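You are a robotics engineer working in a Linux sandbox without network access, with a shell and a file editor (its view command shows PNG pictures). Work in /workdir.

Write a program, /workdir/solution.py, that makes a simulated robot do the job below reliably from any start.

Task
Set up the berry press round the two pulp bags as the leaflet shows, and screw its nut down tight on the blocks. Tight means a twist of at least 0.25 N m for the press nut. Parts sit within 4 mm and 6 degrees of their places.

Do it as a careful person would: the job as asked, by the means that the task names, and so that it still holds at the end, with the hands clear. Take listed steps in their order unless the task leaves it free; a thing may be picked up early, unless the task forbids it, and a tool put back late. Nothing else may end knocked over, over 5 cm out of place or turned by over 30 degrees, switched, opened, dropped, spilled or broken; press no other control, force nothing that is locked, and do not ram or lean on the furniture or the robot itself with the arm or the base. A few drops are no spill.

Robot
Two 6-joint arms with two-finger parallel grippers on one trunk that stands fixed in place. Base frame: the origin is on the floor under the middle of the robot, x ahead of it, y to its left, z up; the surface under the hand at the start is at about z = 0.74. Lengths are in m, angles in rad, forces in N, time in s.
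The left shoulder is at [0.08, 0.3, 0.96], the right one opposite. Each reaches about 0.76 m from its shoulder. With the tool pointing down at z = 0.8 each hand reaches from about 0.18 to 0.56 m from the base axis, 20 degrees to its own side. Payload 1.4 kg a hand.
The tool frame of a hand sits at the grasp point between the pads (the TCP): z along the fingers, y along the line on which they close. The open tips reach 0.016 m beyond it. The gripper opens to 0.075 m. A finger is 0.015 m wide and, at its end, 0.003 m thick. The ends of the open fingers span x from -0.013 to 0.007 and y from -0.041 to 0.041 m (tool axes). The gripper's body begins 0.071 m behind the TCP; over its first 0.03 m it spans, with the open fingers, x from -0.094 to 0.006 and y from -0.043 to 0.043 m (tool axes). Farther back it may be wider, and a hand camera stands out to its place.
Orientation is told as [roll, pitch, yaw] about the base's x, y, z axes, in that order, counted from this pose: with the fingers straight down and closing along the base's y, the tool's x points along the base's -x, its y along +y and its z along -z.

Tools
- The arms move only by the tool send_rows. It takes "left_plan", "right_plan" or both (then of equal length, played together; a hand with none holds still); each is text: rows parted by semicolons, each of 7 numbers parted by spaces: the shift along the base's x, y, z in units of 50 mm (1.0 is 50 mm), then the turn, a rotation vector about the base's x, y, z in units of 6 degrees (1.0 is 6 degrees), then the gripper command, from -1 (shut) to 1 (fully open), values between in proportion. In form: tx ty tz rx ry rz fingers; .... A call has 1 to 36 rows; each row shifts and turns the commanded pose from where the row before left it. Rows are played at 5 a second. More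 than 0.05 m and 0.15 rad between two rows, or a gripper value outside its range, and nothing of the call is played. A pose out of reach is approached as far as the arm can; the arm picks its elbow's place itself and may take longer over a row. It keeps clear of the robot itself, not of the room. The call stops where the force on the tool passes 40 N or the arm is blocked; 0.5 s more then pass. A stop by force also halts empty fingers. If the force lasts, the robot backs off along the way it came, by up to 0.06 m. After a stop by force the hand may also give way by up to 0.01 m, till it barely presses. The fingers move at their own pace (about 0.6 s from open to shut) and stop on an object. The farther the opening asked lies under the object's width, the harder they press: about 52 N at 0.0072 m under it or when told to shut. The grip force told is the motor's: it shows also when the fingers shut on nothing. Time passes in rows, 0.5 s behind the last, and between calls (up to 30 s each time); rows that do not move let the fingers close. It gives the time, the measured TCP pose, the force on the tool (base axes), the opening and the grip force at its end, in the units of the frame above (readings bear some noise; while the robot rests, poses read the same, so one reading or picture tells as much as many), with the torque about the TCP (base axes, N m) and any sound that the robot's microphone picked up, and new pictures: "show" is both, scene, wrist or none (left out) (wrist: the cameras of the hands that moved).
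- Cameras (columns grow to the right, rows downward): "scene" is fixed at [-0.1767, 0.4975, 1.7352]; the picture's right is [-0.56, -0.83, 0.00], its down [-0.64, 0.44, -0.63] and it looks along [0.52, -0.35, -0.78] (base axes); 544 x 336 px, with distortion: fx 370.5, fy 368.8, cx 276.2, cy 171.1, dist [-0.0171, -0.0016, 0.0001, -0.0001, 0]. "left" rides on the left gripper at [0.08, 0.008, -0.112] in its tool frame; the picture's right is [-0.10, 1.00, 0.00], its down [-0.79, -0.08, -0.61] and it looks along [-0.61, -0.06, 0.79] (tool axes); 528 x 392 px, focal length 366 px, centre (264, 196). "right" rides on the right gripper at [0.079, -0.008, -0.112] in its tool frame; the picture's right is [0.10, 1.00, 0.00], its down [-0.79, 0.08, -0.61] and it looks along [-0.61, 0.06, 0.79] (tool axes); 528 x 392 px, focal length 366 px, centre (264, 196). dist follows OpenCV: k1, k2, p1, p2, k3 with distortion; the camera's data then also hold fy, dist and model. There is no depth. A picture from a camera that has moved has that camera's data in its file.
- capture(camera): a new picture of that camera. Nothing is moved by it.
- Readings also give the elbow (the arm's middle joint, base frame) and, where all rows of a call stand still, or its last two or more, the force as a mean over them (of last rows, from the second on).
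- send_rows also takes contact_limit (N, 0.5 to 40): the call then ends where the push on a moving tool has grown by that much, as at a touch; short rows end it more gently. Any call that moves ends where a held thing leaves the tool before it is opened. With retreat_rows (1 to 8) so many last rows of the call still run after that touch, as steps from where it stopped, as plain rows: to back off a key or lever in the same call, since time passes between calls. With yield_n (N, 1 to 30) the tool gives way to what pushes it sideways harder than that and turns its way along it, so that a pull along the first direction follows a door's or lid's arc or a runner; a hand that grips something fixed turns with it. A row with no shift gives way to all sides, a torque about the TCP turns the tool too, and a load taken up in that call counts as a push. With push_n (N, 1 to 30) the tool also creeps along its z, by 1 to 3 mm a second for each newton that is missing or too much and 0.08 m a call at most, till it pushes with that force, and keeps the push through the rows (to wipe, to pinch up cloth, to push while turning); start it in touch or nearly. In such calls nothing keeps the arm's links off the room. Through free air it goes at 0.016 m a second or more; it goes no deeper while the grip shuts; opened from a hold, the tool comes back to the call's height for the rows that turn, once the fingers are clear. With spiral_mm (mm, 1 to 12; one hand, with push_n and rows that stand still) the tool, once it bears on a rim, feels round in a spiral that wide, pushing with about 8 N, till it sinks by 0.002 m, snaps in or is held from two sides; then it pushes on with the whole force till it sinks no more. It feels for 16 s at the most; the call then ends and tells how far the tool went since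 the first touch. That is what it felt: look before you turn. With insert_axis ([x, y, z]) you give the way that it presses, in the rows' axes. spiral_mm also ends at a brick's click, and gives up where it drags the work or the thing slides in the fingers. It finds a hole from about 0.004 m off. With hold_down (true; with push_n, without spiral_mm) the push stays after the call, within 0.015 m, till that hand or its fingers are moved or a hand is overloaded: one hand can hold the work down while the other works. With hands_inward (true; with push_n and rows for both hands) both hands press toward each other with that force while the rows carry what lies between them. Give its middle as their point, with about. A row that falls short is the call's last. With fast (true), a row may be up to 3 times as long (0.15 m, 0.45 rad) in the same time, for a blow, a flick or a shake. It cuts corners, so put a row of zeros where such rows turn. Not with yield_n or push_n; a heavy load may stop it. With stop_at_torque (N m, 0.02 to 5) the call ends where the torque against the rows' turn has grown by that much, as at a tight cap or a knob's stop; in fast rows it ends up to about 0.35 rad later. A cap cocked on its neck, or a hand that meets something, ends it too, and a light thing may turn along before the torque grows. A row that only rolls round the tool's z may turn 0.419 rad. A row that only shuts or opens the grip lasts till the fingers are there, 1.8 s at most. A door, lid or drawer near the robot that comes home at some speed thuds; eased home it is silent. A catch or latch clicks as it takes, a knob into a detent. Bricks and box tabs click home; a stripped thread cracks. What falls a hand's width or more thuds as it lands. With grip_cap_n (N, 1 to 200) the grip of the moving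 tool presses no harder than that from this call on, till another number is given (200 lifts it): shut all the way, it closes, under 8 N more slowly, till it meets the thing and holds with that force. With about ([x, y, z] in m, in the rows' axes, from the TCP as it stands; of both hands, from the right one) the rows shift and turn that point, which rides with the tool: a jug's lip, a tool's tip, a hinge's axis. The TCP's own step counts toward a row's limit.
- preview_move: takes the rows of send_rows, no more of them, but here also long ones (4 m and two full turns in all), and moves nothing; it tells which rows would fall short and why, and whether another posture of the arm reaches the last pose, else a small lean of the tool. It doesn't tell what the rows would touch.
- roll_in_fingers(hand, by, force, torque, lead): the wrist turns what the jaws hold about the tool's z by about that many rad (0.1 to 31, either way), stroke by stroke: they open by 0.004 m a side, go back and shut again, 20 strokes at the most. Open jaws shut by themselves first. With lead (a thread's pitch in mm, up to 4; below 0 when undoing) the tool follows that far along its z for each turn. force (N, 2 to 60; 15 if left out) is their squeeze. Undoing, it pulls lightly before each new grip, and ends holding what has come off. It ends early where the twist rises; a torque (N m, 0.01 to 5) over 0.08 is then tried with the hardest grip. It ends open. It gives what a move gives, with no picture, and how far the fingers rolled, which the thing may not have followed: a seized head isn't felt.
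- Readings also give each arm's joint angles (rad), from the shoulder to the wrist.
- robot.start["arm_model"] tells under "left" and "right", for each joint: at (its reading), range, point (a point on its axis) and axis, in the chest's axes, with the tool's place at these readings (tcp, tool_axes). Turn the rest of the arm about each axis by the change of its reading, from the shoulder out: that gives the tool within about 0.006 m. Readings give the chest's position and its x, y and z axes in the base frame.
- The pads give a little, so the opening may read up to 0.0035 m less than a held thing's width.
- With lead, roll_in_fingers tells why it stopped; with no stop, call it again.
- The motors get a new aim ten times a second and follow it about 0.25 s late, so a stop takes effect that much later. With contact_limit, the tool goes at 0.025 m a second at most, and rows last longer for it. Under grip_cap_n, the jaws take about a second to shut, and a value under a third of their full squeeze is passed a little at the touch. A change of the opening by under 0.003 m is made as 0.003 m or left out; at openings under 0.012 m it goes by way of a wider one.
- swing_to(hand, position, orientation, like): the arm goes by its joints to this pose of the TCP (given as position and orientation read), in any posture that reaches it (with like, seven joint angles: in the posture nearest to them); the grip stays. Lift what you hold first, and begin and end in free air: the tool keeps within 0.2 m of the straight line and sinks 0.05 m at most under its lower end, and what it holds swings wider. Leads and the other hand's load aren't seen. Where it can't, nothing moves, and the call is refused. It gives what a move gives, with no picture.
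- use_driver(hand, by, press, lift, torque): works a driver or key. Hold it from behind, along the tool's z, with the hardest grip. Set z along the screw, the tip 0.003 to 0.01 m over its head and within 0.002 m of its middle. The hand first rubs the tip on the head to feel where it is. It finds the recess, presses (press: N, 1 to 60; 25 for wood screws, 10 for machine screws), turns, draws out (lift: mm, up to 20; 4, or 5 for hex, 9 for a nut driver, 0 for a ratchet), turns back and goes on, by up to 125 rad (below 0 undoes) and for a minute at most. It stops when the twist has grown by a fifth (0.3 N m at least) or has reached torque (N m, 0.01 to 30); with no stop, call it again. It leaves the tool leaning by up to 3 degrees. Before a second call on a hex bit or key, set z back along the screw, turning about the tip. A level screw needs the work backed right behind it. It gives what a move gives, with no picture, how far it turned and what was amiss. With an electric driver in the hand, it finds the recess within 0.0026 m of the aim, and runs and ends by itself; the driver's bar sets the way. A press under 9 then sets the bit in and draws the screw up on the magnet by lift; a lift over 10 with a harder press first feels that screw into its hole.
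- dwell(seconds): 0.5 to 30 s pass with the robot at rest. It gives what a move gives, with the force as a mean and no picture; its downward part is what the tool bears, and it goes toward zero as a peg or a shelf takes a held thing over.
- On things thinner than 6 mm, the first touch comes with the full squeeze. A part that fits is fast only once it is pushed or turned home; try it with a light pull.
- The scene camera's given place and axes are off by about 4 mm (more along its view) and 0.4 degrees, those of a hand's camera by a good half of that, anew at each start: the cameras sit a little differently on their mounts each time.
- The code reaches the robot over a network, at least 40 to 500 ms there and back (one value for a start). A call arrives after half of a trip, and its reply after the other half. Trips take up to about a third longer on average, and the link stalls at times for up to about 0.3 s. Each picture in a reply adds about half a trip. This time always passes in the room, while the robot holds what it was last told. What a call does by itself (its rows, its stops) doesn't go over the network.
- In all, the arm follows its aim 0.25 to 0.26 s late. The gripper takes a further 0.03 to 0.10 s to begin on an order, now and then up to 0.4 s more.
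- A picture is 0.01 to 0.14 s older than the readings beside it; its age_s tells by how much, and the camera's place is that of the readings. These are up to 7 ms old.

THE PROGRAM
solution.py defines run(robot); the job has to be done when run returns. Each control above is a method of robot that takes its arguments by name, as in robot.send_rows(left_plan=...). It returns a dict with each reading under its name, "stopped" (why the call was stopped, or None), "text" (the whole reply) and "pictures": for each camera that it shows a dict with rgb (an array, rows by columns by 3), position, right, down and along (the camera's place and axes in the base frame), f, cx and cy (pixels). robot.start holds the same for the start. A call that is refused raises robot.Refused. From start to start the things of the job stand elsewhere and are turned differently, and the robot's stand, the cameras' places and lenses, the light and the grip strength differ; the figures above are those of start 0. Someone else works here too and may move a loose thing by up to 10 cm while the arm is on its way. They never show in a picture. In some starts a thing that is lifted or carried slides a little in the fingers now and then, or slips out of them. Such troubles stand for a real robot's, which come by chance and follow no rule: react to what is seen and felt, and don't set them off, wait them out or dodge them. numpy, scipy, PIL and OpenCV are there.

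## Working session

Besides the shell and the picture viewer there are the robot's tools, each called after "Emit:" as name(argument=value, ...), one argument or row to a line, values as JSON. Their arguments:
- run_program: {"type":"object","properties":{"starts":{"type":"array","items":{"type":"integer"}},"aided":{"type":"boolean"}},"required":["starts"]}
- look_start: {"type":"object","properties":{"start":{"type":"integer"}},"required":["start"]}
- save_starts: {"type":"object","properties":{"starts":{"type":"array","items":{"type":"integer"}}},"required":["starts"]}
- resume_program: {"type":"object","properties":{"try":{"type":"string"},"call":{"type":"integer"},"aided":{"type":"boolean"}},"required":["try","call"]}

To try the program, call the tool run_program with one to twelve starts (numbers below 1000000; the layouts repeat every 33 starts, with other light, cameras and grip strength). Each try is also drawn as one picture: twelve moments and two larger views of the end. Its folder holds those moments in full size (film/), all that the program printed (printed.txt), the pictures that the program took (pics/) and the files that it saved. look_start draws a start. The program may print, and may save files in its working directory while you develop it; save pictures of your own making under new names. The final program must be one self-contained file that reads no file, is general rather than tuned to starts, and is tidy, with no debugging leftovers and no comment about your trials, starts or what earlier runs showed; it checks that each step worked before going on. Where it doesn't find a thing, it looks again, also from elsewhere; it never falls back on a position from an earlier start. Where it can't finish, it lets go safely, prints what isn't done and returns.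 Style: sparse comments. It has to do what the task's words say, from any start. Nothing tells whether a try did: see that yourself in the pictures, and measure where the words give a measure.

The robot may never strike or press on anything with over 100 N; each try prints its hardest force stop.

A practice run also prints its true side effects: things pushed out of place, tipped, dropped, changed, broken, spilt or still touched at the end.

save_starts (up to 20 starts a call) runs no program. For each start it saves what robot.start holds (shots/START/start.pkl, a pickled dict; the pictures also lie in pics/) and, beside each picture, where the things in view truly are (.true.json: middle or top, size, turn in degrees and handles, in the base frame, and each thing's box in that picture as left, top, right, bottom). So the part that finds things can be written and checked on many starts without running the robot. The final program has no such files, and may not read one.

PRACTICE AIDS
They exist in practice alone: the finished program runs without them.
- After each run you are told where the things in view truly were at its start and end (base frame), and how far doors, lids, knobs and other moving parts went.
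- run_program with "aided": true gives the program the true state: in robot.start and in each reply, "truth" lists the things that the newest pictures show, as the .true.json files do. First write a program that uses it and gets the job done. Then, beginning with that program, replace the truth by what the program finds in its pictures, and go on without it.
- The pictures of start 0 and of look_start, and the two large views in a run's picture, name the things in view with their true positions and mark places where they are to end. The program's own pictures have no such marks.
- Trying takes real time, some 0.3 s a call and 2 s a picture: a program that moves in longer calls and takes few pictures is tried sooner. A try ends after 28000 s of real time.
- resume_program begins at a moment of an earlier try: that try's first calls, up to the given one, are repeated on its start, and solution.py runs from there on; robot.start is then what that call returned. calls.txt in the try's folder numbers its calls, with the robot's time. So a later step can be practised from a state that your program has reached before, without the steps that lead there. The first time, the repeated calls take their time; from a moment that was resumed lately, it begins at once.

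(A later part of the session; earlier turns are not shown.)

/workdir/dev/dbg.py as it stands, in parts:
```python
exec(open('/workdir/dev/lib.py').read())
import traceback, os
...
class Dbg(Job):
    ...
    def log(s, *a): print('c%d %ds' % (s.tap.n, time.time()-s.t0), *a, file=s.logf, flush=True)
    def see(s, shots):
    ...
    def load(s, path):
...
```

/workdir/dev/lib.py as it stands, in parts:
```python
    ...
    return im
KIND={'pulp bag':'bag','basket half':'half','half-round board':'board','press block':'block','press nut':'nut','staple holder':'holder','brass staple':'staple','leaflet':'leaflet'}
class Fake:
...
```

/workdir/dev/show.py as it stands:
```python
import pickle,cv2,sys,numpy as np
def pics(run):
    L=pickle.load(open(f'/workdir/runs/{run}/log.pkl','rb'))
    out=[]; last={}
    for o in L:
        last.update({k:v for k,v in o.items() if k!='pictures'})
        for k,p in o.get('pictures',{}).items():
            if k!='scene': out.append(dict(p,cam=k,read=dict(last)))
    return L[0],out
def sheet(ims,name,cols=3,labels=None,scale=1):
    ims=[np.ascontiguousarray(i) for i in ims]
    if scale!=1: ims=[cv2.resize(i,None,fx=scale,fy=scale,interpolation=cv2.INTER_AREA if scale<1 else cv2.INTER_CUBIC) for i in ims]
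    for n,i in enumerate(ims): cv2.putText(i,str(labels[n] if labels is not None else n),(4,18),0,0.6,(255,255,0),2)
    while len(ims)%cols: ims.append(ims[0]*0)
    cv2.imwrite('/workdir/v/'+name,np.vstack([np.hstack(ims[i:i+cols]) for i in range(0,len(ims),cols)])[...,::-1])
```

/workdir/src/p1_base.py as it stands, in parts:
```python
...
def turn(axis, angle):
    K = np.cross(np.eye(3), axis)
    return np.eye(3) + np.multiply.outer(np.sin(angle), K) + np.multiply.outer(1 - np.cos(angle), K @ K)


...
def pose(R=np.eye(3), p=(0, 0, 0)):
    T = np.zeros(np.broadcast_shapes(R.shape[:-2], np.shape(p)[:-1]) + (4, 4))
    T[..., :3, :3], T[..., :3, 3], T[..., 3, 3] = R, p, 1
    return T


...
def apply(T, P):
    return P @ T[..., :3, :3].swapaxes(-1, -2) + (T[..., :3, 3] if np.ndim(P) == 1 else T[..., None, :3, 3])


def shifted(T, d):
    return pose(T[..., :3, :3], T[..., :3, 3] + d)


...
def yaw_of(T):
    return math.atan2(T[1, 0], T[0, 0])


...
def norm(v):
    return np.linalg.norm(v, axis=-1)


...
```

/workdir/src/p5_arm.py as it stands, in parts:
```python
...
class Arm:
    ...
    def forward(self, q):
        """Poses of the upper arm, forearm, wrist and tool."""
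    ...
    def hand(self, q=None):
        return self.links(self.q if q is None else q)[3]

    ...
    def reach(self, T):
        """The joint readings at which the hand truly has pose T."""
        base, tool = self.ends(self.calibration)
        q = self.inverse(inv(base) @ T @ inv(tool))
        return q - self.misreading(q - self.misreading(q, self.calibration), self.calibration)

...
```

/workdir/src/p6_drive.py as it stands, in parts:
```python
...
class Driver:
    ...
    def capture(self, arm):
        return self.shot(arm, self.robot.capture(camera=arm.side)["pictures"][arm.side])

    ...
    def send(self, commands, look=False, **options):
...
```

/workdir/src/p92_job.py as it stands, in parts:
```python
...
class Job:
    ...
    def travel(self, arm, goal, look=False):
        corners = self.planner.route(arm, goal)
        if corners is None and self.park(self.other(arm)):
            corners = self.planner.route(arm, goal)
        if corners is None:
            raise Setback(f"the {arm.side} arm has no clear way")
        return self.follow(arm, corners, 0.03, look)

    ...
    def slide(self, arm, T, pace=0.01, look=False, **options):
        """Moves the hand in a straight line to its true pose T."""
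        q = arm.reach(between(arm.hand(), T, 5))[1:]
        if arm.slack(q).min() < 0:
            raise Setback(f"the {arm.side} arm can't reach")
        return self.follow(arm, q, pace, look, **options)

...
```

```bash
cd /workdir; grep -n "SAVED s11" runs/015_start3/log.txt; sed -n '1,3p;296,302p' runs/015_start3/calls.txt; cat > solution.py <<'E'
import sys
sys.path.insert(0, '/workdir/dev')
exec(open('/workdir/dev/dbg.py').read())
def tr(j): return [(t['centre'], t['yaw'], t['tilt']) for t in j.tap.truth if t['name'] == 'press nut']
def run(robot):
    robot.start = pickle.load(open('/workdir/shots/3/start.pkl', 'rb'))
    j = Dbg(robot); j.load('/workdir/runs/015_start3/s11.pkl')
    try:
        sc = j.scene; nut = sc.of('nut')[0]; j.focus = nut; arm, helper = j.arms; arm.asked = 0
        c = nut.T[:3, 3]; h = math.atan2(*(c - arm.foot)[1::-1])
        a0 = h + 35 * DEG + (yaw_of(nut.T) - h - 35 * DEG - 20 * DEG) % math.pi + 20 * DEG
        R = turn(UP, h) @ turn(Y, -44 * DEG) @ DOWN
        at = lambda az, ahead=0: pose(R, c + np.array([0.044 * np.cos(az) + ahead * np.sin(az), 0.044 * np.sin(az) - ahead * np.cos(az), 0.016]) - R @ TIP)
        j.travel(arm, arm.reach(shifted(at(a0 + 28 * DEG), 0.028 * UP))); j.slide(arm, at(a0 + 28 * DEG))
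        az = a0 + 28 * DEG
        for k in range(24):
            tip = apply(arm.hand(), TIP) - c; now = math.atan2(tip[1], tip[0])
            ahead = 0.012 if k < 8 else 0.012 + (k - 7) * 0.004
            q = arm.reach(at(now - (ahead / 0.044 if k < 8 else 0), 0 if k < 8 else ahead))
            last = arm.command + arm.bias
            cmd = np.linspace(last, q, 3)[1:] - arm.bias
            o = j.driver.send({arm: np.vstack([cmd] + [cmd[-1:]] * 3)})
            j.see([j.driver.capture(helper)])
            tip = apply(arm.hand(), TIP) - c; now = math.atan2(tip[1], tip[0]); tg = np.array([math.sin(now), -math.cos(now), 0])
            j.log('step', k, 'az %.0f r %.1f z %.1f' % (now / DEG, norm(tip[:2]) * 1e3, tip[2] * 1e3), 'Ft %.1f' % (-tg @ o['left_mean force']), np.round(o['left_mean force']), 'lag', np.round((arm.command - arm.q) * 1e3), tr(j), o['stopped'], [l for l in o['text'].split('\n') if not l.startswith(('left', 'right', 'chest', 'clock'))])
            if o['stopped']: break
        j.slide(arm, shifted(arm.hand(), 0.03 * UP))
    except Exception as e:
        j.log(traceback.format_exc()[-600:]); print(repr(e))
E
```

```text
84:c297 242s SAVED s11
1 2.9 s send_rows
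2 7.3 s send_rows
3 10.4 s send_rows
296 844.7 s capture
297 849.2 s send_rows
298 851.7 s send_rows
299 857.9 s send_rows
300 860.2 s send_rows
301 860.6 s capture
302 865.0 s send_rows
```

Emit:
resume_program(
  try="015_start3",
  call=301,
  aided=true,
)

```text
start 3: the program ran to its end; ended at 928 s after 53 calls; force stops 0; side effects: none; picture: runs/016_start3/film.png
truly, at the start (base frame, m): pulp bag middle [0.709, -0.105, 0.771], turned 137.0 degrees; basket half middle [0.591, -0.345, 0.787], turned -117.0 degrees; brass staple middle [0.303, -0.173, 0.766], turned -78.0 degrees; half-round board middle [0.329, 0.176, 0.758], turned -129.0 degrees; press block middle [0.404, -0.387, 0.753], turned 172.0 degrees; pulp bag middle [0.547, 0.191, 0.771], turned 180.0 degrees; basket half middle [0.487, 0.36, 0.787], turned 45.0 degrees; brass staple middle [0.289, -0.108, 0.766], turned -78.0 degrees; half-round board middle [0.312, 0.396, 0.758], turned 43.0 degrees; press block middle [0.481, -0.135, 0.753], turned 57.0 degrees; press nut middle [0.331, 0.002, 0.758], turned 0.0 degrees; staple holder middle [0.296, -0.141, 0.754], turned -78.0 degrees; leaflet middle [0.763, 0.254, 0.873], turned -80.0 degrees
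truly, at the end (base frame, m): pulp bag middle [0.49, 0.065, 0.816], turned 88.0 degrees; basket half middle [0.492, -0.009, 0.827], turned -89.0 degrees; brass staple middle [0.575, 0.031, 0.857], turned -89.0 degrees; half-round board middle [0.492, -0.006, 0.865], turned -90.0 degrees; press block middle [0.515, 0.03, 0.896], turned -90.0 degrees; basket half middle [0.492, 0.069, 0.827], turned 90.0 degrees; brass staple middle [0.408, 0.03, 0.857], turned -89.0 degrees; half-round board middle [0.491, 0.066, 0.865], turned 89.0 degrees; press block middle [0.466, 0.032, 0.896], turned 87.0 degrees; press nut middle [0.49, 0.03, 0.927], turned -53.0 degrees; staple holder middle [0.296, -0.14, 0.754], turned -77.0 degrees; leaflet middle [0.763, 0.254, 0.873], turned -80.0 degrees
```

```bash
cd /workdir/runs; r=$(ls -d 016*); echo $r; grep -v "  move\|SAVED\|  see" $r/log.txt | cut -c1-220
```

```text
016_start3
c301 14s step 0 az -165 r 43.6 z 16.7 Ft 5.7 [ 5. -5.  1.] lag [-0. -6.  2.  5.  6.  6.] [([0.49, 0.03, 0.927], -8.0, 0)] None []
c303 18s step 1 az -178 r 42.7 z 16.7 Ft 4.9 [ 5. -5.  1.] lag [ 1. -5. -2. 13.  7.  9.] [([0.49, 0.03, 0.927], -18.0, 0)] None []
c305 23s step 2 az 170 r 41.9 z 17.7 Ft 4.5 [ 5. -5.  0.] lag [ 0. -7.  3. 12. -2. 10.] [([0.49, 0.03, 0.927], -26.0, 0)] None []
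c307 29s step 3 az 162 r 41.8 z 17.9 Ft 4.0 [ 4. -6.  0.] lag [  2.  -4.  -3.  20. -11.  16.] [([0.49, 0.03, 0.927], -32.0, 0)] None []
c309 34s step 4 az 157 r 41.3 z 17.9 Ft 4.1 [ 3. -6.  1.] lag [  5.  -5.  -1.  17. -19.  21.] [([0.49, 0.03, 0.927], -35.0, 0)] None []
c311 39s step 5 az 154 r 40.8 z 17.9 Ft 4.1 [-2. -3. -1.] lag [  4.  -6.   1.  15. -30.  23.] [([0.49, 0.03, 0.927], -38.0, 0)] None []
c313 44s step 6 az 152 r 40.9 z 18.1 Ft 4.3 [-3. -3. -2.] lag [  6.  -3.  -3.  18. -31.  28.] [([0.49, 0.03, 0.927], -39.0, 0)] None []
c315 49s step 7 az 151 r 40.8 z 18.1 Ft 4.5 [-4. -3. -2.] lag [  7.  -3.  -3.  16. -31.  30.] [([0.49, 0.03, 0.927], -39.0, 0)] None []
c317 54s step 8 az 149 r 41.0 z 18.2 Ft 5.9 [ 3. -9. -1.] lag [  8.  -8.   5.  14. -44.  32.] [([0.49, 0.03, 0.927], -41.0, 0)] None []
c319 59s step 9 az 146 r 41.1 z 18.2 Ft 6.9 [-1. -8. -1.] lag [ 10.  -6.   0.  17. -60.  38.] [([0.49, 0.03, 0.927], -43.0, 0)] None []
c321 65s step 10 az 144 r 41.1 z 18.2 Ft 9.3 [-8. -6. -4.] lag [ 12.  -3.  -4.  17. -76.  45.] [([0.49, 0.03, 0.927], -44.0, 0)] None []
c323 70s step 11 az 142 r 41.0 z 18.7 Ft 11.4 [-9. -7. -4.] lag [ 15.   1.  -8.  15. -95.  52.] [([0.49, 0.03, 0.927], -45.0, 0)] None []
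c325 75s step 12 az 141 r 40.9 z 18.3 Ft 13.3 [-12.  -8.  -2.] lag [  17.   -3.   -1.    1. -110.   59.] [([0.49, 0.03, 0.927], -46.0, 0)] None []
c327 80s step 13 az 140 r 41.0 z 18.4 Ft 14.6 [-12.  -9.  -2.] lag [  18.    1.   -6.   -0. -127.   63.] [([0.49, 0.03, 0.927], -46.0, 0)] None []
c329 86s step 14 az 138 r 40.8 z 18.3 Ft 16.0 [-14.  -9.  -0.] lag [  20.   -2.    2.  -17. -143.   72.] [([0.49, 0.03, 0.927], -47.0, 0)] None []
c331 91s step 15 az 137 r 41.2 z 18.4 Ft 17.6 [-15. -10.  -0.] lag [  21.    2.   -4.  -20. -158.   78.] [([0.49, 0.03, 0.927], -48.0, 0)] None []
c333 96s step 16 az 136 r 41.1 z 18.5 Ft 19.1 [-16. -11.   0.] lag [  23.    3.   -3.  -28. -170.   83.] [([0.49, 0.03, 0.927], -49.0, 0)] None []
c335 101s step 17 az 135 r 41.2 z 18.3 Ft 20.0 [-17. -11.   2.] lag [  25.    4.   -4.  -38. -186.   89.] [([0.49, 0.03, 0.927], -49.0, 0)] None []
c337 105s step 18 az 134 r 41.2 z 18.1 Ft 21.3 [-19. -11.   4.] lag [  26.    4.   -2.  -49. -199.   96.] [([0.49, 0.03, 0.927], -50.0, 0)] None []
c339 111s step 19 az 133 r 41.3 z 18.0 Ft 22.3 [-20. -12.   3.] lag [  28.    6.   -4.  -60. -209.  102.] [([0.49, 0.03, 0.927], -51.0, 0)] None []
c341 116s step 20 az 132 r 41.2 z 18.1 Ft 24.2 [-21. -13.   3.] lag [  30.    8.   -6.  -67. -223.  108.] [([0.49, 0.03, 0.927], -51.0, 0)] None []
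c343 122s step 21 az 131 r 41.3 z 17.8 Ft 24.8 [-22. -12.   6.] lag [  31.    9.   -7.  -79. -236.  114.] [([0.49, 0.03, 0.927], -52.0, 0)] None []
c345 128s step 22 az 130 r 41.4 z 17.8 Ft 25.6 [-22. -14.   7.] lag [  30.    7.   -2.  -96. -254.  117.] [([0.49, 0.03, 0.927], -52.0, 0)] None []
c347 133s step 23 az 129 r 41.3 z 17.7 Ft 26.9 [-24. -13.   8.] lag [  30.    7.   -1. -109. -269.  122.] [([0.49, 0.03, 0.927], -53.0, 0)] None []
```

```bash
cd /workdir; cat > dev/mot1.py <<'E'
from lib import *
st=pickle.load(open('/workdir/shots/3/start.pkl','rb')); A={s:Arm(st,s) for s in SIDES}
def jac(arm,q,p):
    T=arm.forward(np.vstack([q,q+np.eye(6)*1e-5]))[3]; P=apply(T,p); return ((P[1:]-P[0])*1e5).T
rows=[]
for run in sys.argv[1:]:
    for m in pickle.load(open(f'/workdir/runs/{run}/mot.pkl','rb')):
        q0,c0,b=m['pre']; c=m['cmd']; q=m['q']
        rows.append(dict(m,run=run,lag=c[-1]-q,dq=q-q0,dc=c[-1]-c0,late=c[-1]-np.vstack([c0,c])[max(len(c)-8,0)],J=jac(A[m['side']],q,np.zeros(3)),Jh=jac(A[m['side']],q,np.array([-0.044,0,-0.09]))))
if __name__=='__main__':
  for r in rows[12:75]:
    print(r['n'],r['side'][0],(r['load'] or '-')[:4],len(r['cmd']),'lag',np.round(r['lag']*1e3).astype(int),'dq',np.round(np.clip(r['dq'],-.099,.099)*1e3).astype(int),'dc',np.round(np.clip(r['dc'],-.099,.099)*1e3).astype(int),'lev',np.round(r['Jh'][2,1:3],2))
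E
cd dev; python3 mot1.py 013_start3
```

```text
7 l - 25 lag [ 3  0 -1  7 12 13] dq [ 99  35 -99  60  99  99] dc [ 99  39 -99  74  99  99] lev [-0.25 -0.27]
8 r - 24 lag [ -2   8 -11   0 -11 -13] dq [-99  99 -99 -99 -99 -99] dc [-99  99 -99 -99 -99 -99] lev [-0.6  -0.35]
9 r - 5 lag [ -4  -9   0   7 -11  -3] dq [ -5  -4 -10  17  -1  -1] dc [ -7 -21   1  24  -1   9] lev [-0.6  -0.35]
10 r - 4 lag [ -2  -7   2 -12  -8  -2] dq [-2 -6  7 -4 -6  2] dc [  1  -4   9 -23  -2   2] lev [-0.6  -0.35]
11 r - 10 lag [  0  -5   8 -15   1  -3] dq [  2  55  65 -99   0   0] dc [  3  57  70 -99   8  -2] lev [-0.6  -0.34]
12 r - 5 lag [  1 -16  11 -17  10   4] dq [ -2 -18  29 -17  -1   0] dc [ -1 -29  33 -19   8   7] lev [-0.6  -0.34]
13 r - 4 lag [ 1 -7  2 -8  5  5] dq [  2 -10  12  -6   8  -1] dc [ 3 -2  3  3  3  1] lev [-0.6  -0.34]
14 r - 4 lag [ 0 -2 16 -1 -5  7] dq [  0   5 -22   3  -2   1] dc [ -2  11  -9  10 -12   2] lev [-0.6  -0.35]
15 r - 6 lag [ 0  6 -4 13  4  4] dq [  0  -8  20 -15  -9   3] dc [0 0 0 0 0 0] lev [-0.6  -0.35]
16 r bag 10 lag [ -1  -4 -20 -13  -7   2] dq [  0 -55 -42  99   5  -2] dc [ -1 -65 -58  99  -5  -4] lev [-0.59 -0.34]
17 r bag 28 lag [ -1  -4   2 -45  22  -3] dq [ 99 -99  99 -98  99  99] dc [ 99 -99  99 -99  99  99] lev [-0.5  -0.32]
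18 l - 15 lag [-1  6 -5  8 16 -4] dq [-99  99 -99 -88  99 -92] dc [-99  99 -99 -86  99 -99] lev [-0.44 -0.25]
19 r bag 9 lag [  0   3  -2 -42  33 -11] dq [-17  26  94 -99  13  -6] dc [-17  32  93 -99  24 -15] lev [-0.49 -0.31]
21 r bag 8 lag [  0  -9   4 -43  34  -8] dq [  9  -3  21 -37  18 -20] dc [ 10 -15  27 -38  19 -17] lev [-0.49 -0.31]
22 r bag 4 lag [ -1  -9   3 -39  30   6] dq [-3  1  3 -2  7  6] dc [-5  0  2  2  2 21] lev [-0.49 -0.31]
23 r bag 4 lag [  0 -10   0 -36  26  -2] dq [ 2 -2  3 -1 -2 -1] dc [  3  -2   0   2  -6 -10] lev [-0.49 -0.31]
24 r bag 8 lag [ -2  -1   9 -52  22  -9] dq [ -4   8  21 -32   3   0] dc [ -7  17  30 -48   0  -7] lev [-0.49 -0.31]
25 r - 3 lag [-1  0 -3 -3 10 -7] dq [ -1  -1  12 -49  12  -2] dc [0 0 0 0 0 0] lev [-0.49 -0.31]
26 r - 10 lag [  0 -11   2   9   8  -3] dq [ -2 -67 -69  99  13   1] dc [ -1 -78 -64  99  11   5] lev [-0.49 -0.33]
28 r - 23 lag [ -2  -2  -3  10  -4 -10] dq [-99 -99  99  99 -99 -99] dc [-99 -99  99  99 -99 -99] lev [-0.25 -0.27]
29 l - 15 lag [ 1 -1 10 -7 -9  8] dq [ 56  99 -99  61 -99  99] dc [ 58  99 -99  51 -99  99] lev [-0.47 -0.24]
30 l - 5 lag [  2   2   5 -10  -8  -9] dq [  1   3   0 -31   0 -19] dc [  2   6  -6 -33   2 -36] lev [-0.48 -0.24]
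31 l - 10 lag [  1   9 -13   8  -9   4] dq [  1  29  99 -99   1   3] dc [  0  36  99 -99  -1  16] lev [-0.47 -0.24]
32 l - 5 lag [  1   4  -2   8 -12  11] dq [  0  10 -32  34  -3   2] dc [  1   5 -21  35  -6   9] lev [-0.48 -0.24]
33 l - 4 lag [  0  -1  -1  -9 -11   4] dq [  2  -2   7 -10   1   7] dc [  0  -7   9 -27   2   0] lev [-0.48 -0.24]
34 l - 6 lag [ -2   7 -19   0 -10   6] dq [ 2 -8 18 -9 -2 -2] dc [0 0 0 0 0 0] lev [-0.47 -0.24]
35 l bag 10 lag [ 0 -9 -6  8 14  0] dq [  0 -31 -98  99 -20   1] dc [  2 -48 -85  99   4  -5] lev [-0.47 -0.24]
37 l bag 37 lag [  3   5 -10 -33 -16   1] dq [-99 -99  99 -99 -99 -99] dc [-99 -99  99 -99 -99 -99] lev [-0.45 -0.31]
38 r - 16 lag [  0   3   3 -10  -9  11] dq [ 99  99 -99 -99 -99  99] dc [ 99  99 -99 -99 -99  99] lev [-0.43 -0.29]
39 l bag 10 lag [  0  -2   7 -50  -4  10] dq [ 34  41  78 -99  21  37] dc [ 30  37  92 -99  33  45] lev [-0.45 -0.3 ]
41 l bag 9 lag [ -1 -15   9 -53  -9   9] dq [  1  -9  32 -49  -1  12] dc [  0 -22  34 -52  -6  11] lev [-0.45 -0.3 ]
42 l bag 4 lag [ -1 -13   2 -45  -9  -1] dq [ -1  -5  11 -13   2   1] dc [ -1  -4   4  -5   1 -10] lev [-0.45 -0.3 ]
43 l bag 4 lag [ -2 -11  -1 -39 -12  -2] dq [ 1 -1 -3 -1  0 -1] dc [ 1  1 -6  5 -3 -2] lev [-0.45 -0.31]
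44 l bag 8 lag [ -1   1   1 -38  -6   6] dq [  6   6  31 -47   1   3] dc [  7  18  33 -47   8  12] lev [-0.45 -0.3 ]
45 l - 3 lag [  1   1   2 -40  -3   8] dq [-2  0 -1  2 -3 -2] dc [0 0 0 0 0 0] lev [-0.45 -0.3 ]
46 l - 10 lag [ 0 -6 -6 15 -9 -2] dq [ -1 -76 -69  99  -2   1] dc [ -2 -82 -77  99  -7  -9] lev [-0.45 -0.32]
48 r - 16 lag [  0  -4  -4  10  10 -12] dq [-99 -99  99  99  99 -99] dc [-99 -99  99  99  99 -99] lev [-0.25 -0.27]
49 l - 23 lag [ 1  4 -1 -8  9  9] dq [ 99  99 -99  99  99  99] dc [ 99  99 -99  99  99  99] lev [-0.45 -0.27]
50 l - 5 lag [ 0  3  2 10  7 10] dq [ 3  8 -1 17  6 -1] dc [ 1  7  2 35  4  0] lev [-0.45 -0.27]
51 l - 10 lag [-1 10 -9  0  3 10] dq [ -2  30  99 -99   0   1] dc [ -2  36  99 -99  -5   1] lev [-0.44 -0.26]
52 l - 4 lag [  1   5 -10  16   7  13] dq [  1  11 -14  16   0  -1] dc [  3   6 -15  32   4   1] lev [-0.45 -0.26]
53 l - 4 lag [ 0 -2  1  5  7  9] dq [  0   1 -10   3   1   8] dc [ 0 -6  0 -8  1  4] lev [-0.45 -0.26]
54 l - 4 lag [ 1 -3  7  1  6 -4] dq [ 0 -1  2 -2  0 -1] dc [  0  -2   9  -5  -1 -13] lev [-0.45 -0.26]
55 l - 6 lag [ 1 -4 10 -2  5 -3] dq [ 0  1 -2  3  1 -1] dc [0 0 0 0 0 0] lev [-0.45 -0.26]
56 l half 10 lag [ 2 -5 -6 11  4  2] dq [ -2 -35 -99  99  -2   0] dc [ -1 -35 -99  99  -3   5] lev [-0.45 -0.27]
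57 l half 19 lag [ -2   4  -8   4  -6 -16] dq [-99  28 -99  99 -99 -99] dc [-99  38 -99  99 -99 -99] lev [-0.46 -0.27]
58 r - 17 lag [ -1   5  -6 -10 -11   5] dq [ 99  99 -99 -99 -99  29] dc [ 99  99 -99 -99 -99  44] lev [-0.42 -0.33]
59 l half 9 lag [  1  -3   8 -16  14 -12] dq [-16  21  85 -99   8 -16] dc [-13  14  99 -99  29 -12] lev [-0.46 -0.27]
61 l half 4 lag [  2 -12   8 -18   1  -6] dq [-5 -4  6 -2 -3 -3] dc [ -4 -14   5  -3 -16   3] lev [-0.46 -0.27]
62 l half 4 lag [  1 -13  13 -17   3  -5] dq [ 4  0 -3 -2  3  2] dc [ 4 -1  2 -2  5  4] lev [-0.46 -0.27]
63 l half 4 lag [  1 -13   8 -15   0  -7] dq [-5 -3  9 -1 -3 -2] dc [-4 -2  4  1 -6 -4] lev [-0.46 -0.27]
64 l half 5 lag [ -2  -5  13 -24   1 -11] dq [ -1   9  15 -28   1  -6] dc [ -5  17  20 -37   2 -10] lev [-0.46 -0.27]
65 l - 3 lag [ -1  -4   6 -11   1 -11] dq [ -1   0   7 -13   0   0] dc [0 0 0 0 0 0] lev [-0.46 -0.27]
66 l - 10 lag [-1 -1  5  6  4 -5] dq [  3  -5 -99  99   0   3] dc [  4  -2 -99  99   3   8] lev [-0.46 -0.27]
68 l - 17 lag [ 0  1 -5  9 10  6] dq [ 99 -99  99  99  99  99] dc [ 99 -99  99  99  99  99] lev [-0.25 -0.27]
69 r - 23 lag [-4  8 -6  8  6  7] dq [-99  99 -99  99  99  99] dc [-99  99 -99  99  99  99] lev [-0.5 -0.3]
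70 r - 5 lag [ -2  -1 -10  -2   2 -11] dq [-11  -2  20 -18  -1  -8] dc [ -9 -11  15 -29  -5 -27] lev [-0.5 -0.3]
71 r - 4 lag [ 0 -1 -7 12  4 -2] dq [  2   2 -15   9   0   2] dc [  4   2 -11  23   3  11] lev [-0.5 -0.3]
72 r - 10 lag [  0   4   3 -13   5  -3] dq [ -2  28  99 -99  -1  -1] dc [ -1  33  99 -99  -1  -2] lev [-0.5  -0.29]
73 r - 4 lag [  1  -4   5 -10   2   2] dq [ 2 -1  3 -1  2  0] dc [ 3 -9  6  2 -1  5] lev [-0.5  -0.29]
74 r - 6 lag [ 0 -4 -8  2  6  3] dq [  1   0  13 -12  -3  -1] dc [0 0 0 0 0 0] lev [-0.5  -0.29]
75 r half 10 lag [ 0 -9 -5 -2  0 -4] dq [ -1 -28 -99  99   1   2] dc [ -1 -33 -99  99  -4  -6] lev [-0.49 -0.3 ]
76 r half 22 lag [  0  -1  12 -29  10   9] dq [ 99 -99  19  99  46  99] dc [ 99 -99  36  91  56  99] lev [-0.47 -0.29]
```

```bash
cd /workdir; ls; wc -l src/*.py dev/*.py; cat src/p1_base.py src/p2_mesh.py src/p3_shapes.py
```

```text
dev
pics
runs
shots
solution.py
src
start0
v
   107 src/p1_base.py
   168 src/p2_mesh.py
   107 src/p3_shapes.py
    79 src/p4_view.py
   104 src/p5_arm.py
    89 src/p6_drive.py
   178 src/p7_scene.py
   132 src/p8_find.py
   289 src/p90_plan.py
    41 src/p91_goals.py
   168 src/p92_job.py
    70 dev/ba.py
    20 dev/ba2.py
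    60 dev/dbg.py
    15 dev/err.py
    43 dev/err2.py
    33 dev/fit0.py
    19 dev/fr.py
    45 dev/kin.py
    21 dev/layouts.py
    41 dev/lib.py
    98 dev/mot0.py
    12 dev/mot1.py
    16 dev/ov.py
    91 dev/p1_base.py
   155 dev/p2_mesh.py
    71 dev/p4_view.py
    53 dev/par.py
    29 dev/room.py
    15 dev/show.py
    29 dev/surv.py
    14 dev/t1.py
    16 dev/t2.py
    10 dev/t3.py
    42 dev/t4.py
    33 dev/t5.py
  2513 total
"""Sets up the berry press as its leaflet shows, and screws the nut down.

Models of the parts are matched to the edges in the wrist pictures. One Kalman filter keeps the parts' poses
and the arms' calibration, and every grip and path is chosen by checking reach and clearance against them.
"""
import itertools
import math

import cv2
import numpy as np
from scipy.linalg import block_diag
from scipy.spatial import cKDTree
from scipy.spatial.transform import Rotation

MM = 1e-3
DEG = math.pi / 180
TABLE = 0.74
SIDES = ("left", "right")
X, Y, UP = np.eye(3)
DOWN = np.diag([-1.0, 1.0, -1.0])


class Trouble(Exception):
    pass


# ---------------------------------------------------------------- geometry

def rot(v):
    v = np.array(v, float)
    return Rotation.from_rotvec(v.reshape(-1, 3)).as_matrix().reshape(v.shape + (3,))


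def turn(axis, angle):
    K = np.cross(np.eye(3), axis)
    return np.eye(3) + np.multiply.outer(np.sin(angle), K) + np.multiply.outer(1 - np.cos(angle), K @ K)


def rotvec(R):
    return Rotation.from_matrix(R.reshape(-1, 3, 3)).as_rotvec().reshape(R.shape[:-1])


def pose(R=np.eye(3), p=(0, 0, 0)):
    T = np.zeros(np.broadcast_shapes(R.shape[:-2], np.shape(p)[:-1]) + (4, 4))
    T[..., :3, :3], T[..., :3, 3], T[..., 3, 3] = R, p, 1
    return T


def flat(x, y, z, yaw=0.0):
    return pose(turn(UP, yaw), np.stack(np.broadcast_arrays(x, y, z), -1))


def inv(T):
    R = T[..., :3, :3].swapaxes(-1, -2)
    return pose(R, -(R @ T[..., :3, 3:])[..., 0])


def apply(T, P):
    return P @ T[..., :3, :3].swapaxes(-1, -2) + (T[..., :3, 3] if np.ndim(P) == 1 else T[..., None, :3, 3])


def shifted(T, d):
    return pose(T[..., :3, :3], T[..., :3, 3] + d)


def nudged(T, d):
    return pose(rot(d[..., 3:]) @ T[..., :3, :3], T[..., :3, 3] + d[..., :3])


def gap(A, B):
    """The shift and turn that take pose A to pose B."""
    return np.concatenate([B[..., :3, 3] - A[..., :3, 3], rotvec(B[..., :3, :3] @ A[..., :3, :3].swapaxes(-1, -2))], -1)


def between(A, B, count):
    return nudged(A, np.linspace(0, 1, count)[:, None] * gap(A, B))


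def yaw_of(T):
    return math.atan2(T[1, 0], T[0, 0])


def lean_of(T):
    return math.acos(np.clip(T[2, 2], -1, 1))


def wrap(a):
    return (a + math.pi) % (2 * math.pi) - math.pi


def norm(v):
    return np.linalg.norm(v, axis=-1)


def unit(v):
    return v / np.maximum(norm(v), 1e-12)[..., None]


def carried(arm):
    """Takes a twist about one point to the same twist about a point `arm` away."""
    A = np.eye(6)
    A[:3, 3:] = np.cross(arm, np.eye(3))
    return A


def spread(shift, angle):
    return np.diag(np.r_[np.broadcast_to(shift, 3) * MM, np.broadcast_to(angle, 3) * DEG] ** 2)

# ---------------------------------------------------------------- meshes

BLUE, RED, PURPLE, WOOD, BRASS, DARK, WHITE, UNSEEN, STEEL = range(9)


def prism(outline, z0, z1):
    return np.array([[(x, y, z) for x, y in outline] for z in (z0, z1)], float)


def box(x0, x1, y0, y1, z0, z1):
    return prism([(x0, y0), (x1, y0), (x1, y1), (x0, y1)], z0, z1)


def lathe(profile, n):
    a = np.arange(n) * 2 * math.pi / n
    return np.array([np.c_[r * np.cos(a), r * np.sin(a), np.full(n, z)] for r, z in profile])


def moved(rings, p=(0, 0, 0), degrees=(0, 0, 0)):
    return rings @ rot(np.multiply(degrees, DEG)).T + p


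class Shape:
    """A mesh made of solids; each solid is a stack of closed rings (in mm) and a material."""

    def __init__(self, solids):
        verts, quads, edges, owner, stuff, first = [], [], [], [], [], [0]
        for k, (rings, material) in enumerate(solids):
            rings = np.concatenate([rings[:1] * 0 + rings[0].mean(0), rings, rings[:1] * 0 + rings[-1].mean(0)]) * MM
            m, n = rings.shape[:2]
            v = np.arange(m * n).reshape(m, n)
            w = np.roll(v, -1, 1)
            q = np.stack([v[:-1], w[:-1], w[1:], v[1:]], -1).reshape(-1, 4)
            P = rings.reshape(-1, 3)[q]
            if (np.cross(P[:, 2] - P[:, 0], P[:, 3] - P[:, 1]) * P.mean(1)).sum() < 0:
                q = q[:, ::-1]
            f = v[:-1] + first[-1]
            v0 = sum(map(len, verts))
            edges += [np.stack([v[1:-1] + v0, w[1:-1] + v0, f[:-1], f[1:]], -1).reshape(-1, 4),
                      np.stack([v[1:-2] + v0, v[2:-1] + v0, f[1:-1], np.roll(f, 1, 1)[1:-1]], -1).reshape(-1, 4)]
            verts.append(rings.reshape(-1, 3))
            quads.append(q + v0)
            owner += [k] * len(q)
            stuff += [material] * len(q)
            first.append(first[-1] + len(q))
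        self.verts, self.quads, self.edges = np.vstack(verts), np.vstack(quads), np.vstack(edges)
        self.owner, self.stuff, self.first = np.array(owner), np.array(stuff), first
        P = self.verts[self.quads]
        self.cross = np.cross(P[:, 2] - P[:, 0], P[:, 3] - P[:, 1])
        self.normals, self.middles = unit(self.cross), P.mean(1)
        self.sharp = (self.normals[self.edges[:, 2]] * self.normals[self.edges[:, 3]]).sum(1) < 0.6
        self.lo, self.hi = self.verts.min(0), self.verts.max(0)
        self.centre = (self.lo + self.hi) / 2
        self.radius = norm(self.verts - self.centre).max()
        self.clouds, self.tree = {}, None
        corners = self.verts[self.edges[self.sharp, :2]]
        step = max(4 * MM, self.radius / 16)
        line = np.vstack([np.linspace(a, b, int(3 * norm(b - a) / step) + 2) for a, b in corners])
        line = line[np.unique(np.floor(line / step), axis=0, return_index=True)[1]]
        self.probes = np.vstack([line, self.cloud(self.radius / 5)[0]])

    def cloud(self, step):
        """Evenly spread surface points, with their normals and materials."""
        if step not in self.clouds:
            rng = np.random.default_rng(0)
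            area = norm(self.cross) / 2
            f = rng.choice(len(area), int(8 * area.sum() / step ** 2) + 50, p=area / area.sum())
            s, t = rng.random((2, len(f), 1))
            a, b, c, d = self.verts[self.quads[f]].transpose(1, 0, 2)
            P = (a * (1 - s) + b * s) * (1 - t) + (d * (1 - s) + c * s) * t
            cell = np.c_[np.floor(P / step), np.round(self.normals[f] * 0.7)]
            keep = np.unique(cell, axis=0, return_index=True)[1]
            self.clouds[step] = P[keep], self.normals[f[keep]], self.stuff[f[keep]]
        return self.clouds[step]

    def distance(self, P, far):
        if self.tree is None:
            self.tree = cKDTree(self.cloud(max(1.2 * MM, self.radius / 70))[0], balanced_tree=False)
        d = np.full(P.shape[:-1], far)
        near = ((P > self.lo - far) & (P < self.hi + far)).all(-1)
        d[near] = np.minimum(self.tree.query(P[near], eps=0.1, distance_upper_bound=far)[0], far)
        return d


class Render:
    """What a camera sees of some (shape, pose) pairs: a face per pixel, and the visible edges."""

    def __init__(self, view, eye, things):
        self.view, self.things = view, things
        h, w = view.size
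        self.face = np.full((h, w), -1, np.int32)
        self.near = np.zeros((h, w), np.float32)
        self.seen, planes, stuff, thing, solid, base = {}, [], [], [], [], 0
        us, vs = (np.arange(w, dtype=np.float32) - view.cx) / view.f, (np.arange(h, dtype=np.float32) - view.cy) / view.f
        for k, (shape, T) in enumerate(things):
            M = inv(eye) @ T
            c = apply(M, shape.centre)
            if (abs(c[0]) - c[2] * w / 2 / view.f > 1.3 * shape.radius
                    or abs(c[1]) - c[2] * h / 2 / view.f > 1.2 * shape.radius):
                continue
            V, N, C = apply(M, shape.verts), shape.normals @ M[:3, :3].T, apply(M, shape.middles)
            offset = (N * C).sum(1)
            front = offset < -1e-7
            plane = (N / np.where(front, offset, -1.0)[:, None]).astype(np.float32)
            pix = np.clip(view.project(V), -3000, 3000)[shape.quads]
            drawn = (front & (V[shape.quads, 2].min(1) > 0.008) & (pix.max(1) > 0).all(1) & (pix.min(1) < (w, h)).all(1))
            for a, b in zip(shape.first, shape.first[1:]):
                fs = a + np.flatnonzero(drawn[a:b])
                if not len(fs):
                    continue
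                fs = fs[np.argsort(-norm(C[fs]))]
                x0, y0 = np.maximum(pix[fs].min((0, 1)), 0).astype(int)
                x1, y1 = np.minimum(pix[fs].max((0, 1)) + 2, (w, h)).astype(int)
                ids = np.full((y1 - y0, x1 - x0), -1, np.int32)
                for f, poly in zip(fs.tolist(), np.round((pix[fs] - (x0, y0)) * 8).astype(np.int32)):
                    cv2.fillConvexPoly(ids, poly, f, 8, 3)
                near = plane[ids, 0] * us[x0:x1] + plane[ids, 1] * vs[y0:y1, None] + plane[ids, 2]
                near = np.minimum(near, 1 / V[shape.quads[fs], 2].min())
                win = (ids >= 0) & (near > self.near[y0:y1, x0:x1])
                self.near[y0:y1, x0:x1][win] = near[win]
                self.face[y0:y1, x0:x1][win] = ids[win] + base
            self.seen[k] = V, C, front, base
            planes.append(plane)
            stuff.append(shape.stuff)
            thing.append(np.full(len(N), k))
            solid.append(shape.owner + base)
            base += len(N)
        self.planes = np.vstack(planes + [np.zeros((1, 3))])
        self.stuff = np.concatenate(stuff + [[BLUE]])
        self.thing = np.concatenate(thing + [[-1]])
        self.solid = np.concatenate(solid + [[-1]])

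    def at(self, pix):
        h, w = self.view.size
        return self.face[np.clip(np.round(pix[:, 1]).astype(int), 0, h - 1), np.clip(np.round(pix[:, 0]).astype(int), 0, w - 1)]

    def edges(self, k, step=4.0):
        """Points on thing k's visible edges: own coordinates, outward picture normals, materials within and without."""
        if k not in self.seen:
            return None
        shape, view = self.things[k][0], self.view
        V, C, front, base = self.seen[k]
        E = shape.edges
        fa, fb = front[E[:, 2]], front[E[:, 3]]
        E = E[((fa != fb) | (fa & shape.sharp)) & (V[E[:, :2], 2].min(1) > 0.02) & (shape.stuff[E[:, 2]] != UNSEEN)]
        A, B = view.project(V[E[:, 0]]), view.project(V[E[:, 1]])
        count = np.diff(np.floor(np.r_[0, np.cumsum(np.minimum(norm(B - A), 800))] / step)).astype(int)
        i = np.repeat(np.arange(len(E)), count)
        t = ((np.arange(len(i)) - np.repeat(np.cumsum(count) - count, count) + 0.5) / count[i])[:, None]
        E, along = E[i], unit(B - A)[i]
        P = V[E[:, 0]] * (1 - t) + V[E[:, 1]] * t
        pix = view.project(P)
        own = np.where(front[E[:, 2]], E[:, 2], E[:, 3])
        n = along[:, ::-1] * (1, -1)
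        n *= np.where(((view.project(C[own]) - pix) * n).sum(1) > 0, -1, 1)[:, None]
        inner, outer = self.at(pix - 1.8 * n), self.at(pix + 2.2 * n)
        ok = view.inside(pix, 3) & (self.solid[inner] == shape.owner[own] + base)
        for f in (np.where(self.solid[inner] == self.solid[outer], inner, -1), outer):
            ok &= (self.planes[f] * P).sum(1) * (1 - 0.005 / P[:, 2]) < 1
        ok &= self.stuff[outer] != UNSEEN
        if not ok.any():
            return None
        E, t = E[ok], t[ok]
        return dict(points=shape.verts[E[:, 0]] * (1 - t) + shape.verts[E[:, 1]] * t, normal=n[ok], ends=E[:, :2], t=t,
                    inner=shape.stuff[own[ok]], outer=self.stuff[outer[ok]], behind=self.thing[outer[ok]],
                    solid=shape.owner[own[ok]], rim=front[E[:, 2]] != front[E[:, 3]])



# ---------------------------------------------------------------- the things (mm)
# Half-round parts have their origin at the middle of their circle and bulge toward +x.

FLOOR, PLATFORM, SPINDLE_TOP = 38.5, 42.2, 193.0
BAG_HEIGHT, BOARD_HEIGHT, BLOCK_HEIGHT = 62.0, 36.0, 26.0
SOCKET = np.array([11.5, 83.2, 79.5])
STAVES = (np.arange(8) - 3.5) * 22.0
SEATS = (-33, 33)
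CORNERS = [(x, y, *(0, 0.7)[::k * x * y]) for x, y in ((1, 1), (-1, 1), (-1, -1), (1, -1)) for k in (1, -1)]
HANDLE_HEIGHT = 26.2


def segment(radius, chord, z):
    a = np.linspace(-1, 1, 17) * math.acos(chord / radius)
    return np.c_[radius * np.cos(a), radius * np.sin(a), np.full(17, z)]


def press_solids():
    yield lathe([(97.2, 34.2), (105.1, 54), (100.9, 54), (100.7, FLOOR)], 48), RED
    yield lathe([(63.8, FLOOR), (63.8, PLATFORM)], 40), RED
    yield box(-81.5, 81.5, -1.2, 1.2, FLOOR, 47.8), RED
    yield lathe([(7.5, PLATFORM), (7.5, SPINDLE_TOP - 4), (5.6, SPINDLE_TOP)], 16), STEEL
    yield moved(lathe([(7.8, 0), (7.8, 24.7)], 16), (-103.8, 0, 38.8), (0, -106, 0)), RED
    for a in (0, 120, 240):
        yield moved(box(78, 121.1, -13.9, 13.9, 0, 6.4), degrees=(0, 0, a)), RED
        yield moved(box(78, 88.4, -10.9, 10.9, 6.4, 34.2), degrees=(0, 0, a)), RED


def bag_solids():
    profile = [(7, 0.3), (3, 6), (0.8, 14), (0, 28), (0.2, 42), (1.2, 52), (3, 58), (9, BAG_HEIGHT)]
    yield np.array([segment(62.1 - inset, 9.9 + inset, z) for inset, z in profile]), PURPLE


def half_solids():
    for a in STAVES:
        yield moved(box(66.2, 74.8, -10.5, 10.5, 0.5, 94.7), degrees=(0, 0, a)), WOOD
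    for z in (14.2, 66.3):
        section = np.array([(74.8, 0, z), (77.7, 0, z), (77.7, 0, z + 12.1), (74.8, 0, z + 12.1)])
        yield np.array([moved(section, degrees=(0, 0, a)) for a in np.linspace(-85.4, 85.4, 17)]), DARK
    for sign in (-1, 1):
        yield moved(lathe([(6.8, -19.8), (6.8, 0), (4.6, 0), (4.6, -19)], 16), SOCKET * (1, sign, 1)), DARK


def board_solids():
    yield np.array([segment(63.1, 8.9, z) for z in (0.5, 14)]), WOOD
    yield box(25.4, 42.6, -40.7, 40.7, 14, 35.8), WOOD


def staple_solids():
    yield np.array([[(x * (16.8 - d - a), y * (4.9 - d - b), z) for x, y, a, b in CORNERS]
                    for d, z in ((0.7, 24), (0, 24.8), (0, 43.1), (0.7, 43.9))]), BRASS
    for x in (-SOCKET[0], SOCKET[0]):
        yield moved(lathe([(1, 0), (2.6, 4), (2.6, 24)], 10), (x, 0, 0)), STEEL


def nut_solids():
    yield lathe([(34.1, 0.3), (34.1, 5.9)], 32), DARK
    yield lathe([(16.9, 5.9), (16.9, 36), (8.2, 36), (8.2, 7)], 24), DARK
    ball = [(8.3 * math.cos(a * DEG), 53 + 8.3 * math.sin(a * DEG)) for a in (-25, 0, 25, 50, 75)]
    for a in (-90, 90):
        yield moved(lathe([(5, 16), (5, 46.4)] + ball, 12), (0, 0, HANDLE_HEIGHT), (0, a, 0)), DARK


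def holder_solids(loaded):
    yield box(-55.9, 55.9, -20, 20, 0.4, 27.9), WOOD
    for x in SEATS if loaded else ():
        yield box(x - 16.3, x + 16.3, -4.4, 4.4, 28, 47.8), BRASS


def leaflet_solids():
    yield np.array([[(x, -96, 3), (x, -93, 2), (x, 58, 263), (x, 55, 265)] for x in (-210, 210)], float), WHITE
    yield box(-210, 210, -94, 96, 0, 3), WHITE


def finger_solids(sign):
    rings = [(16, 7.5, -3, 0.2, 2), (6, 7.5, -12, 0, 4), (-12, 7.5, -25, 0.5, 7), (-40, 8, -52, 2.5, 18),
             (-53, 8.5, -74, 3.6, 23), (-62, 8.5, -92, 3.8, 23)]
    yield np.array([[(a, c, z), (a, d, z), (b, d, z), (b, c, z)] for z, a, b, c, d in rings]) * (1, sign, 1), DARK
    yield box(-92, 9, -36, 24, -72, -60) * (1, sign, 1), UNSEEN


def palm_solids():
    yield box(-94, 6, -44, 44, -88, -71), UNSEEN
    yield box(-92, -70, -16, 16, -112, -88), UNSEEN
    yield moved(lathe([(30, -192), (30, -88)], 12), (-44, 0, 0)), UNSEEN


def camera_solids(sign):
    yield moved(box(-16, 80, -4, 4, -126, -118), degrees=(0, 0, sign * 5)), UNSEEN
    yield moved(moved(box(-11, 11, -11, 11, -11, 11), degrees=(0, -37.7, 0)), (88, 0, -122), (0, 0, sign * 5.7)), UNSEEN


def wrist_solids():
    yield moved(lathe([(33, 30), (33, 90)], 12), degrees=(0, 90, 0)), UNSEEN
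    yield box(-35, 50, -38, 38, 30, 105), UNSEEN


SHAPES = {name: Shape(solids) for name, solids in dict(
    press=press_solids(), bag=bag_solids(), half=half_solids(), board=board_solids(), staple=staple_solids(),
    nut=nut_solids(), block=[(box(-54.8, 54.8, -12.8, 12.8, 0.5, 25.8), WOOD)], holder=holder_solids(False),
    loaded_holder=holder_solids(True), leaflet=leaflet_solids(),
    finger_a=finger_solids(1), finger_b=finger_solids(-1), palm=palm_solids(),
    left_camera=camera_solids(1), right_camera=camera_solids(-1), wrist=wrist_solids(),
    link=[(lathe([(42, -35), (42, 50), (34, 90), (34, 250)], 10), UNSEEN)],
    shelf=[(box(-80, 160, -430, 430, 830, 890), UNSEEN)]).items()}
```

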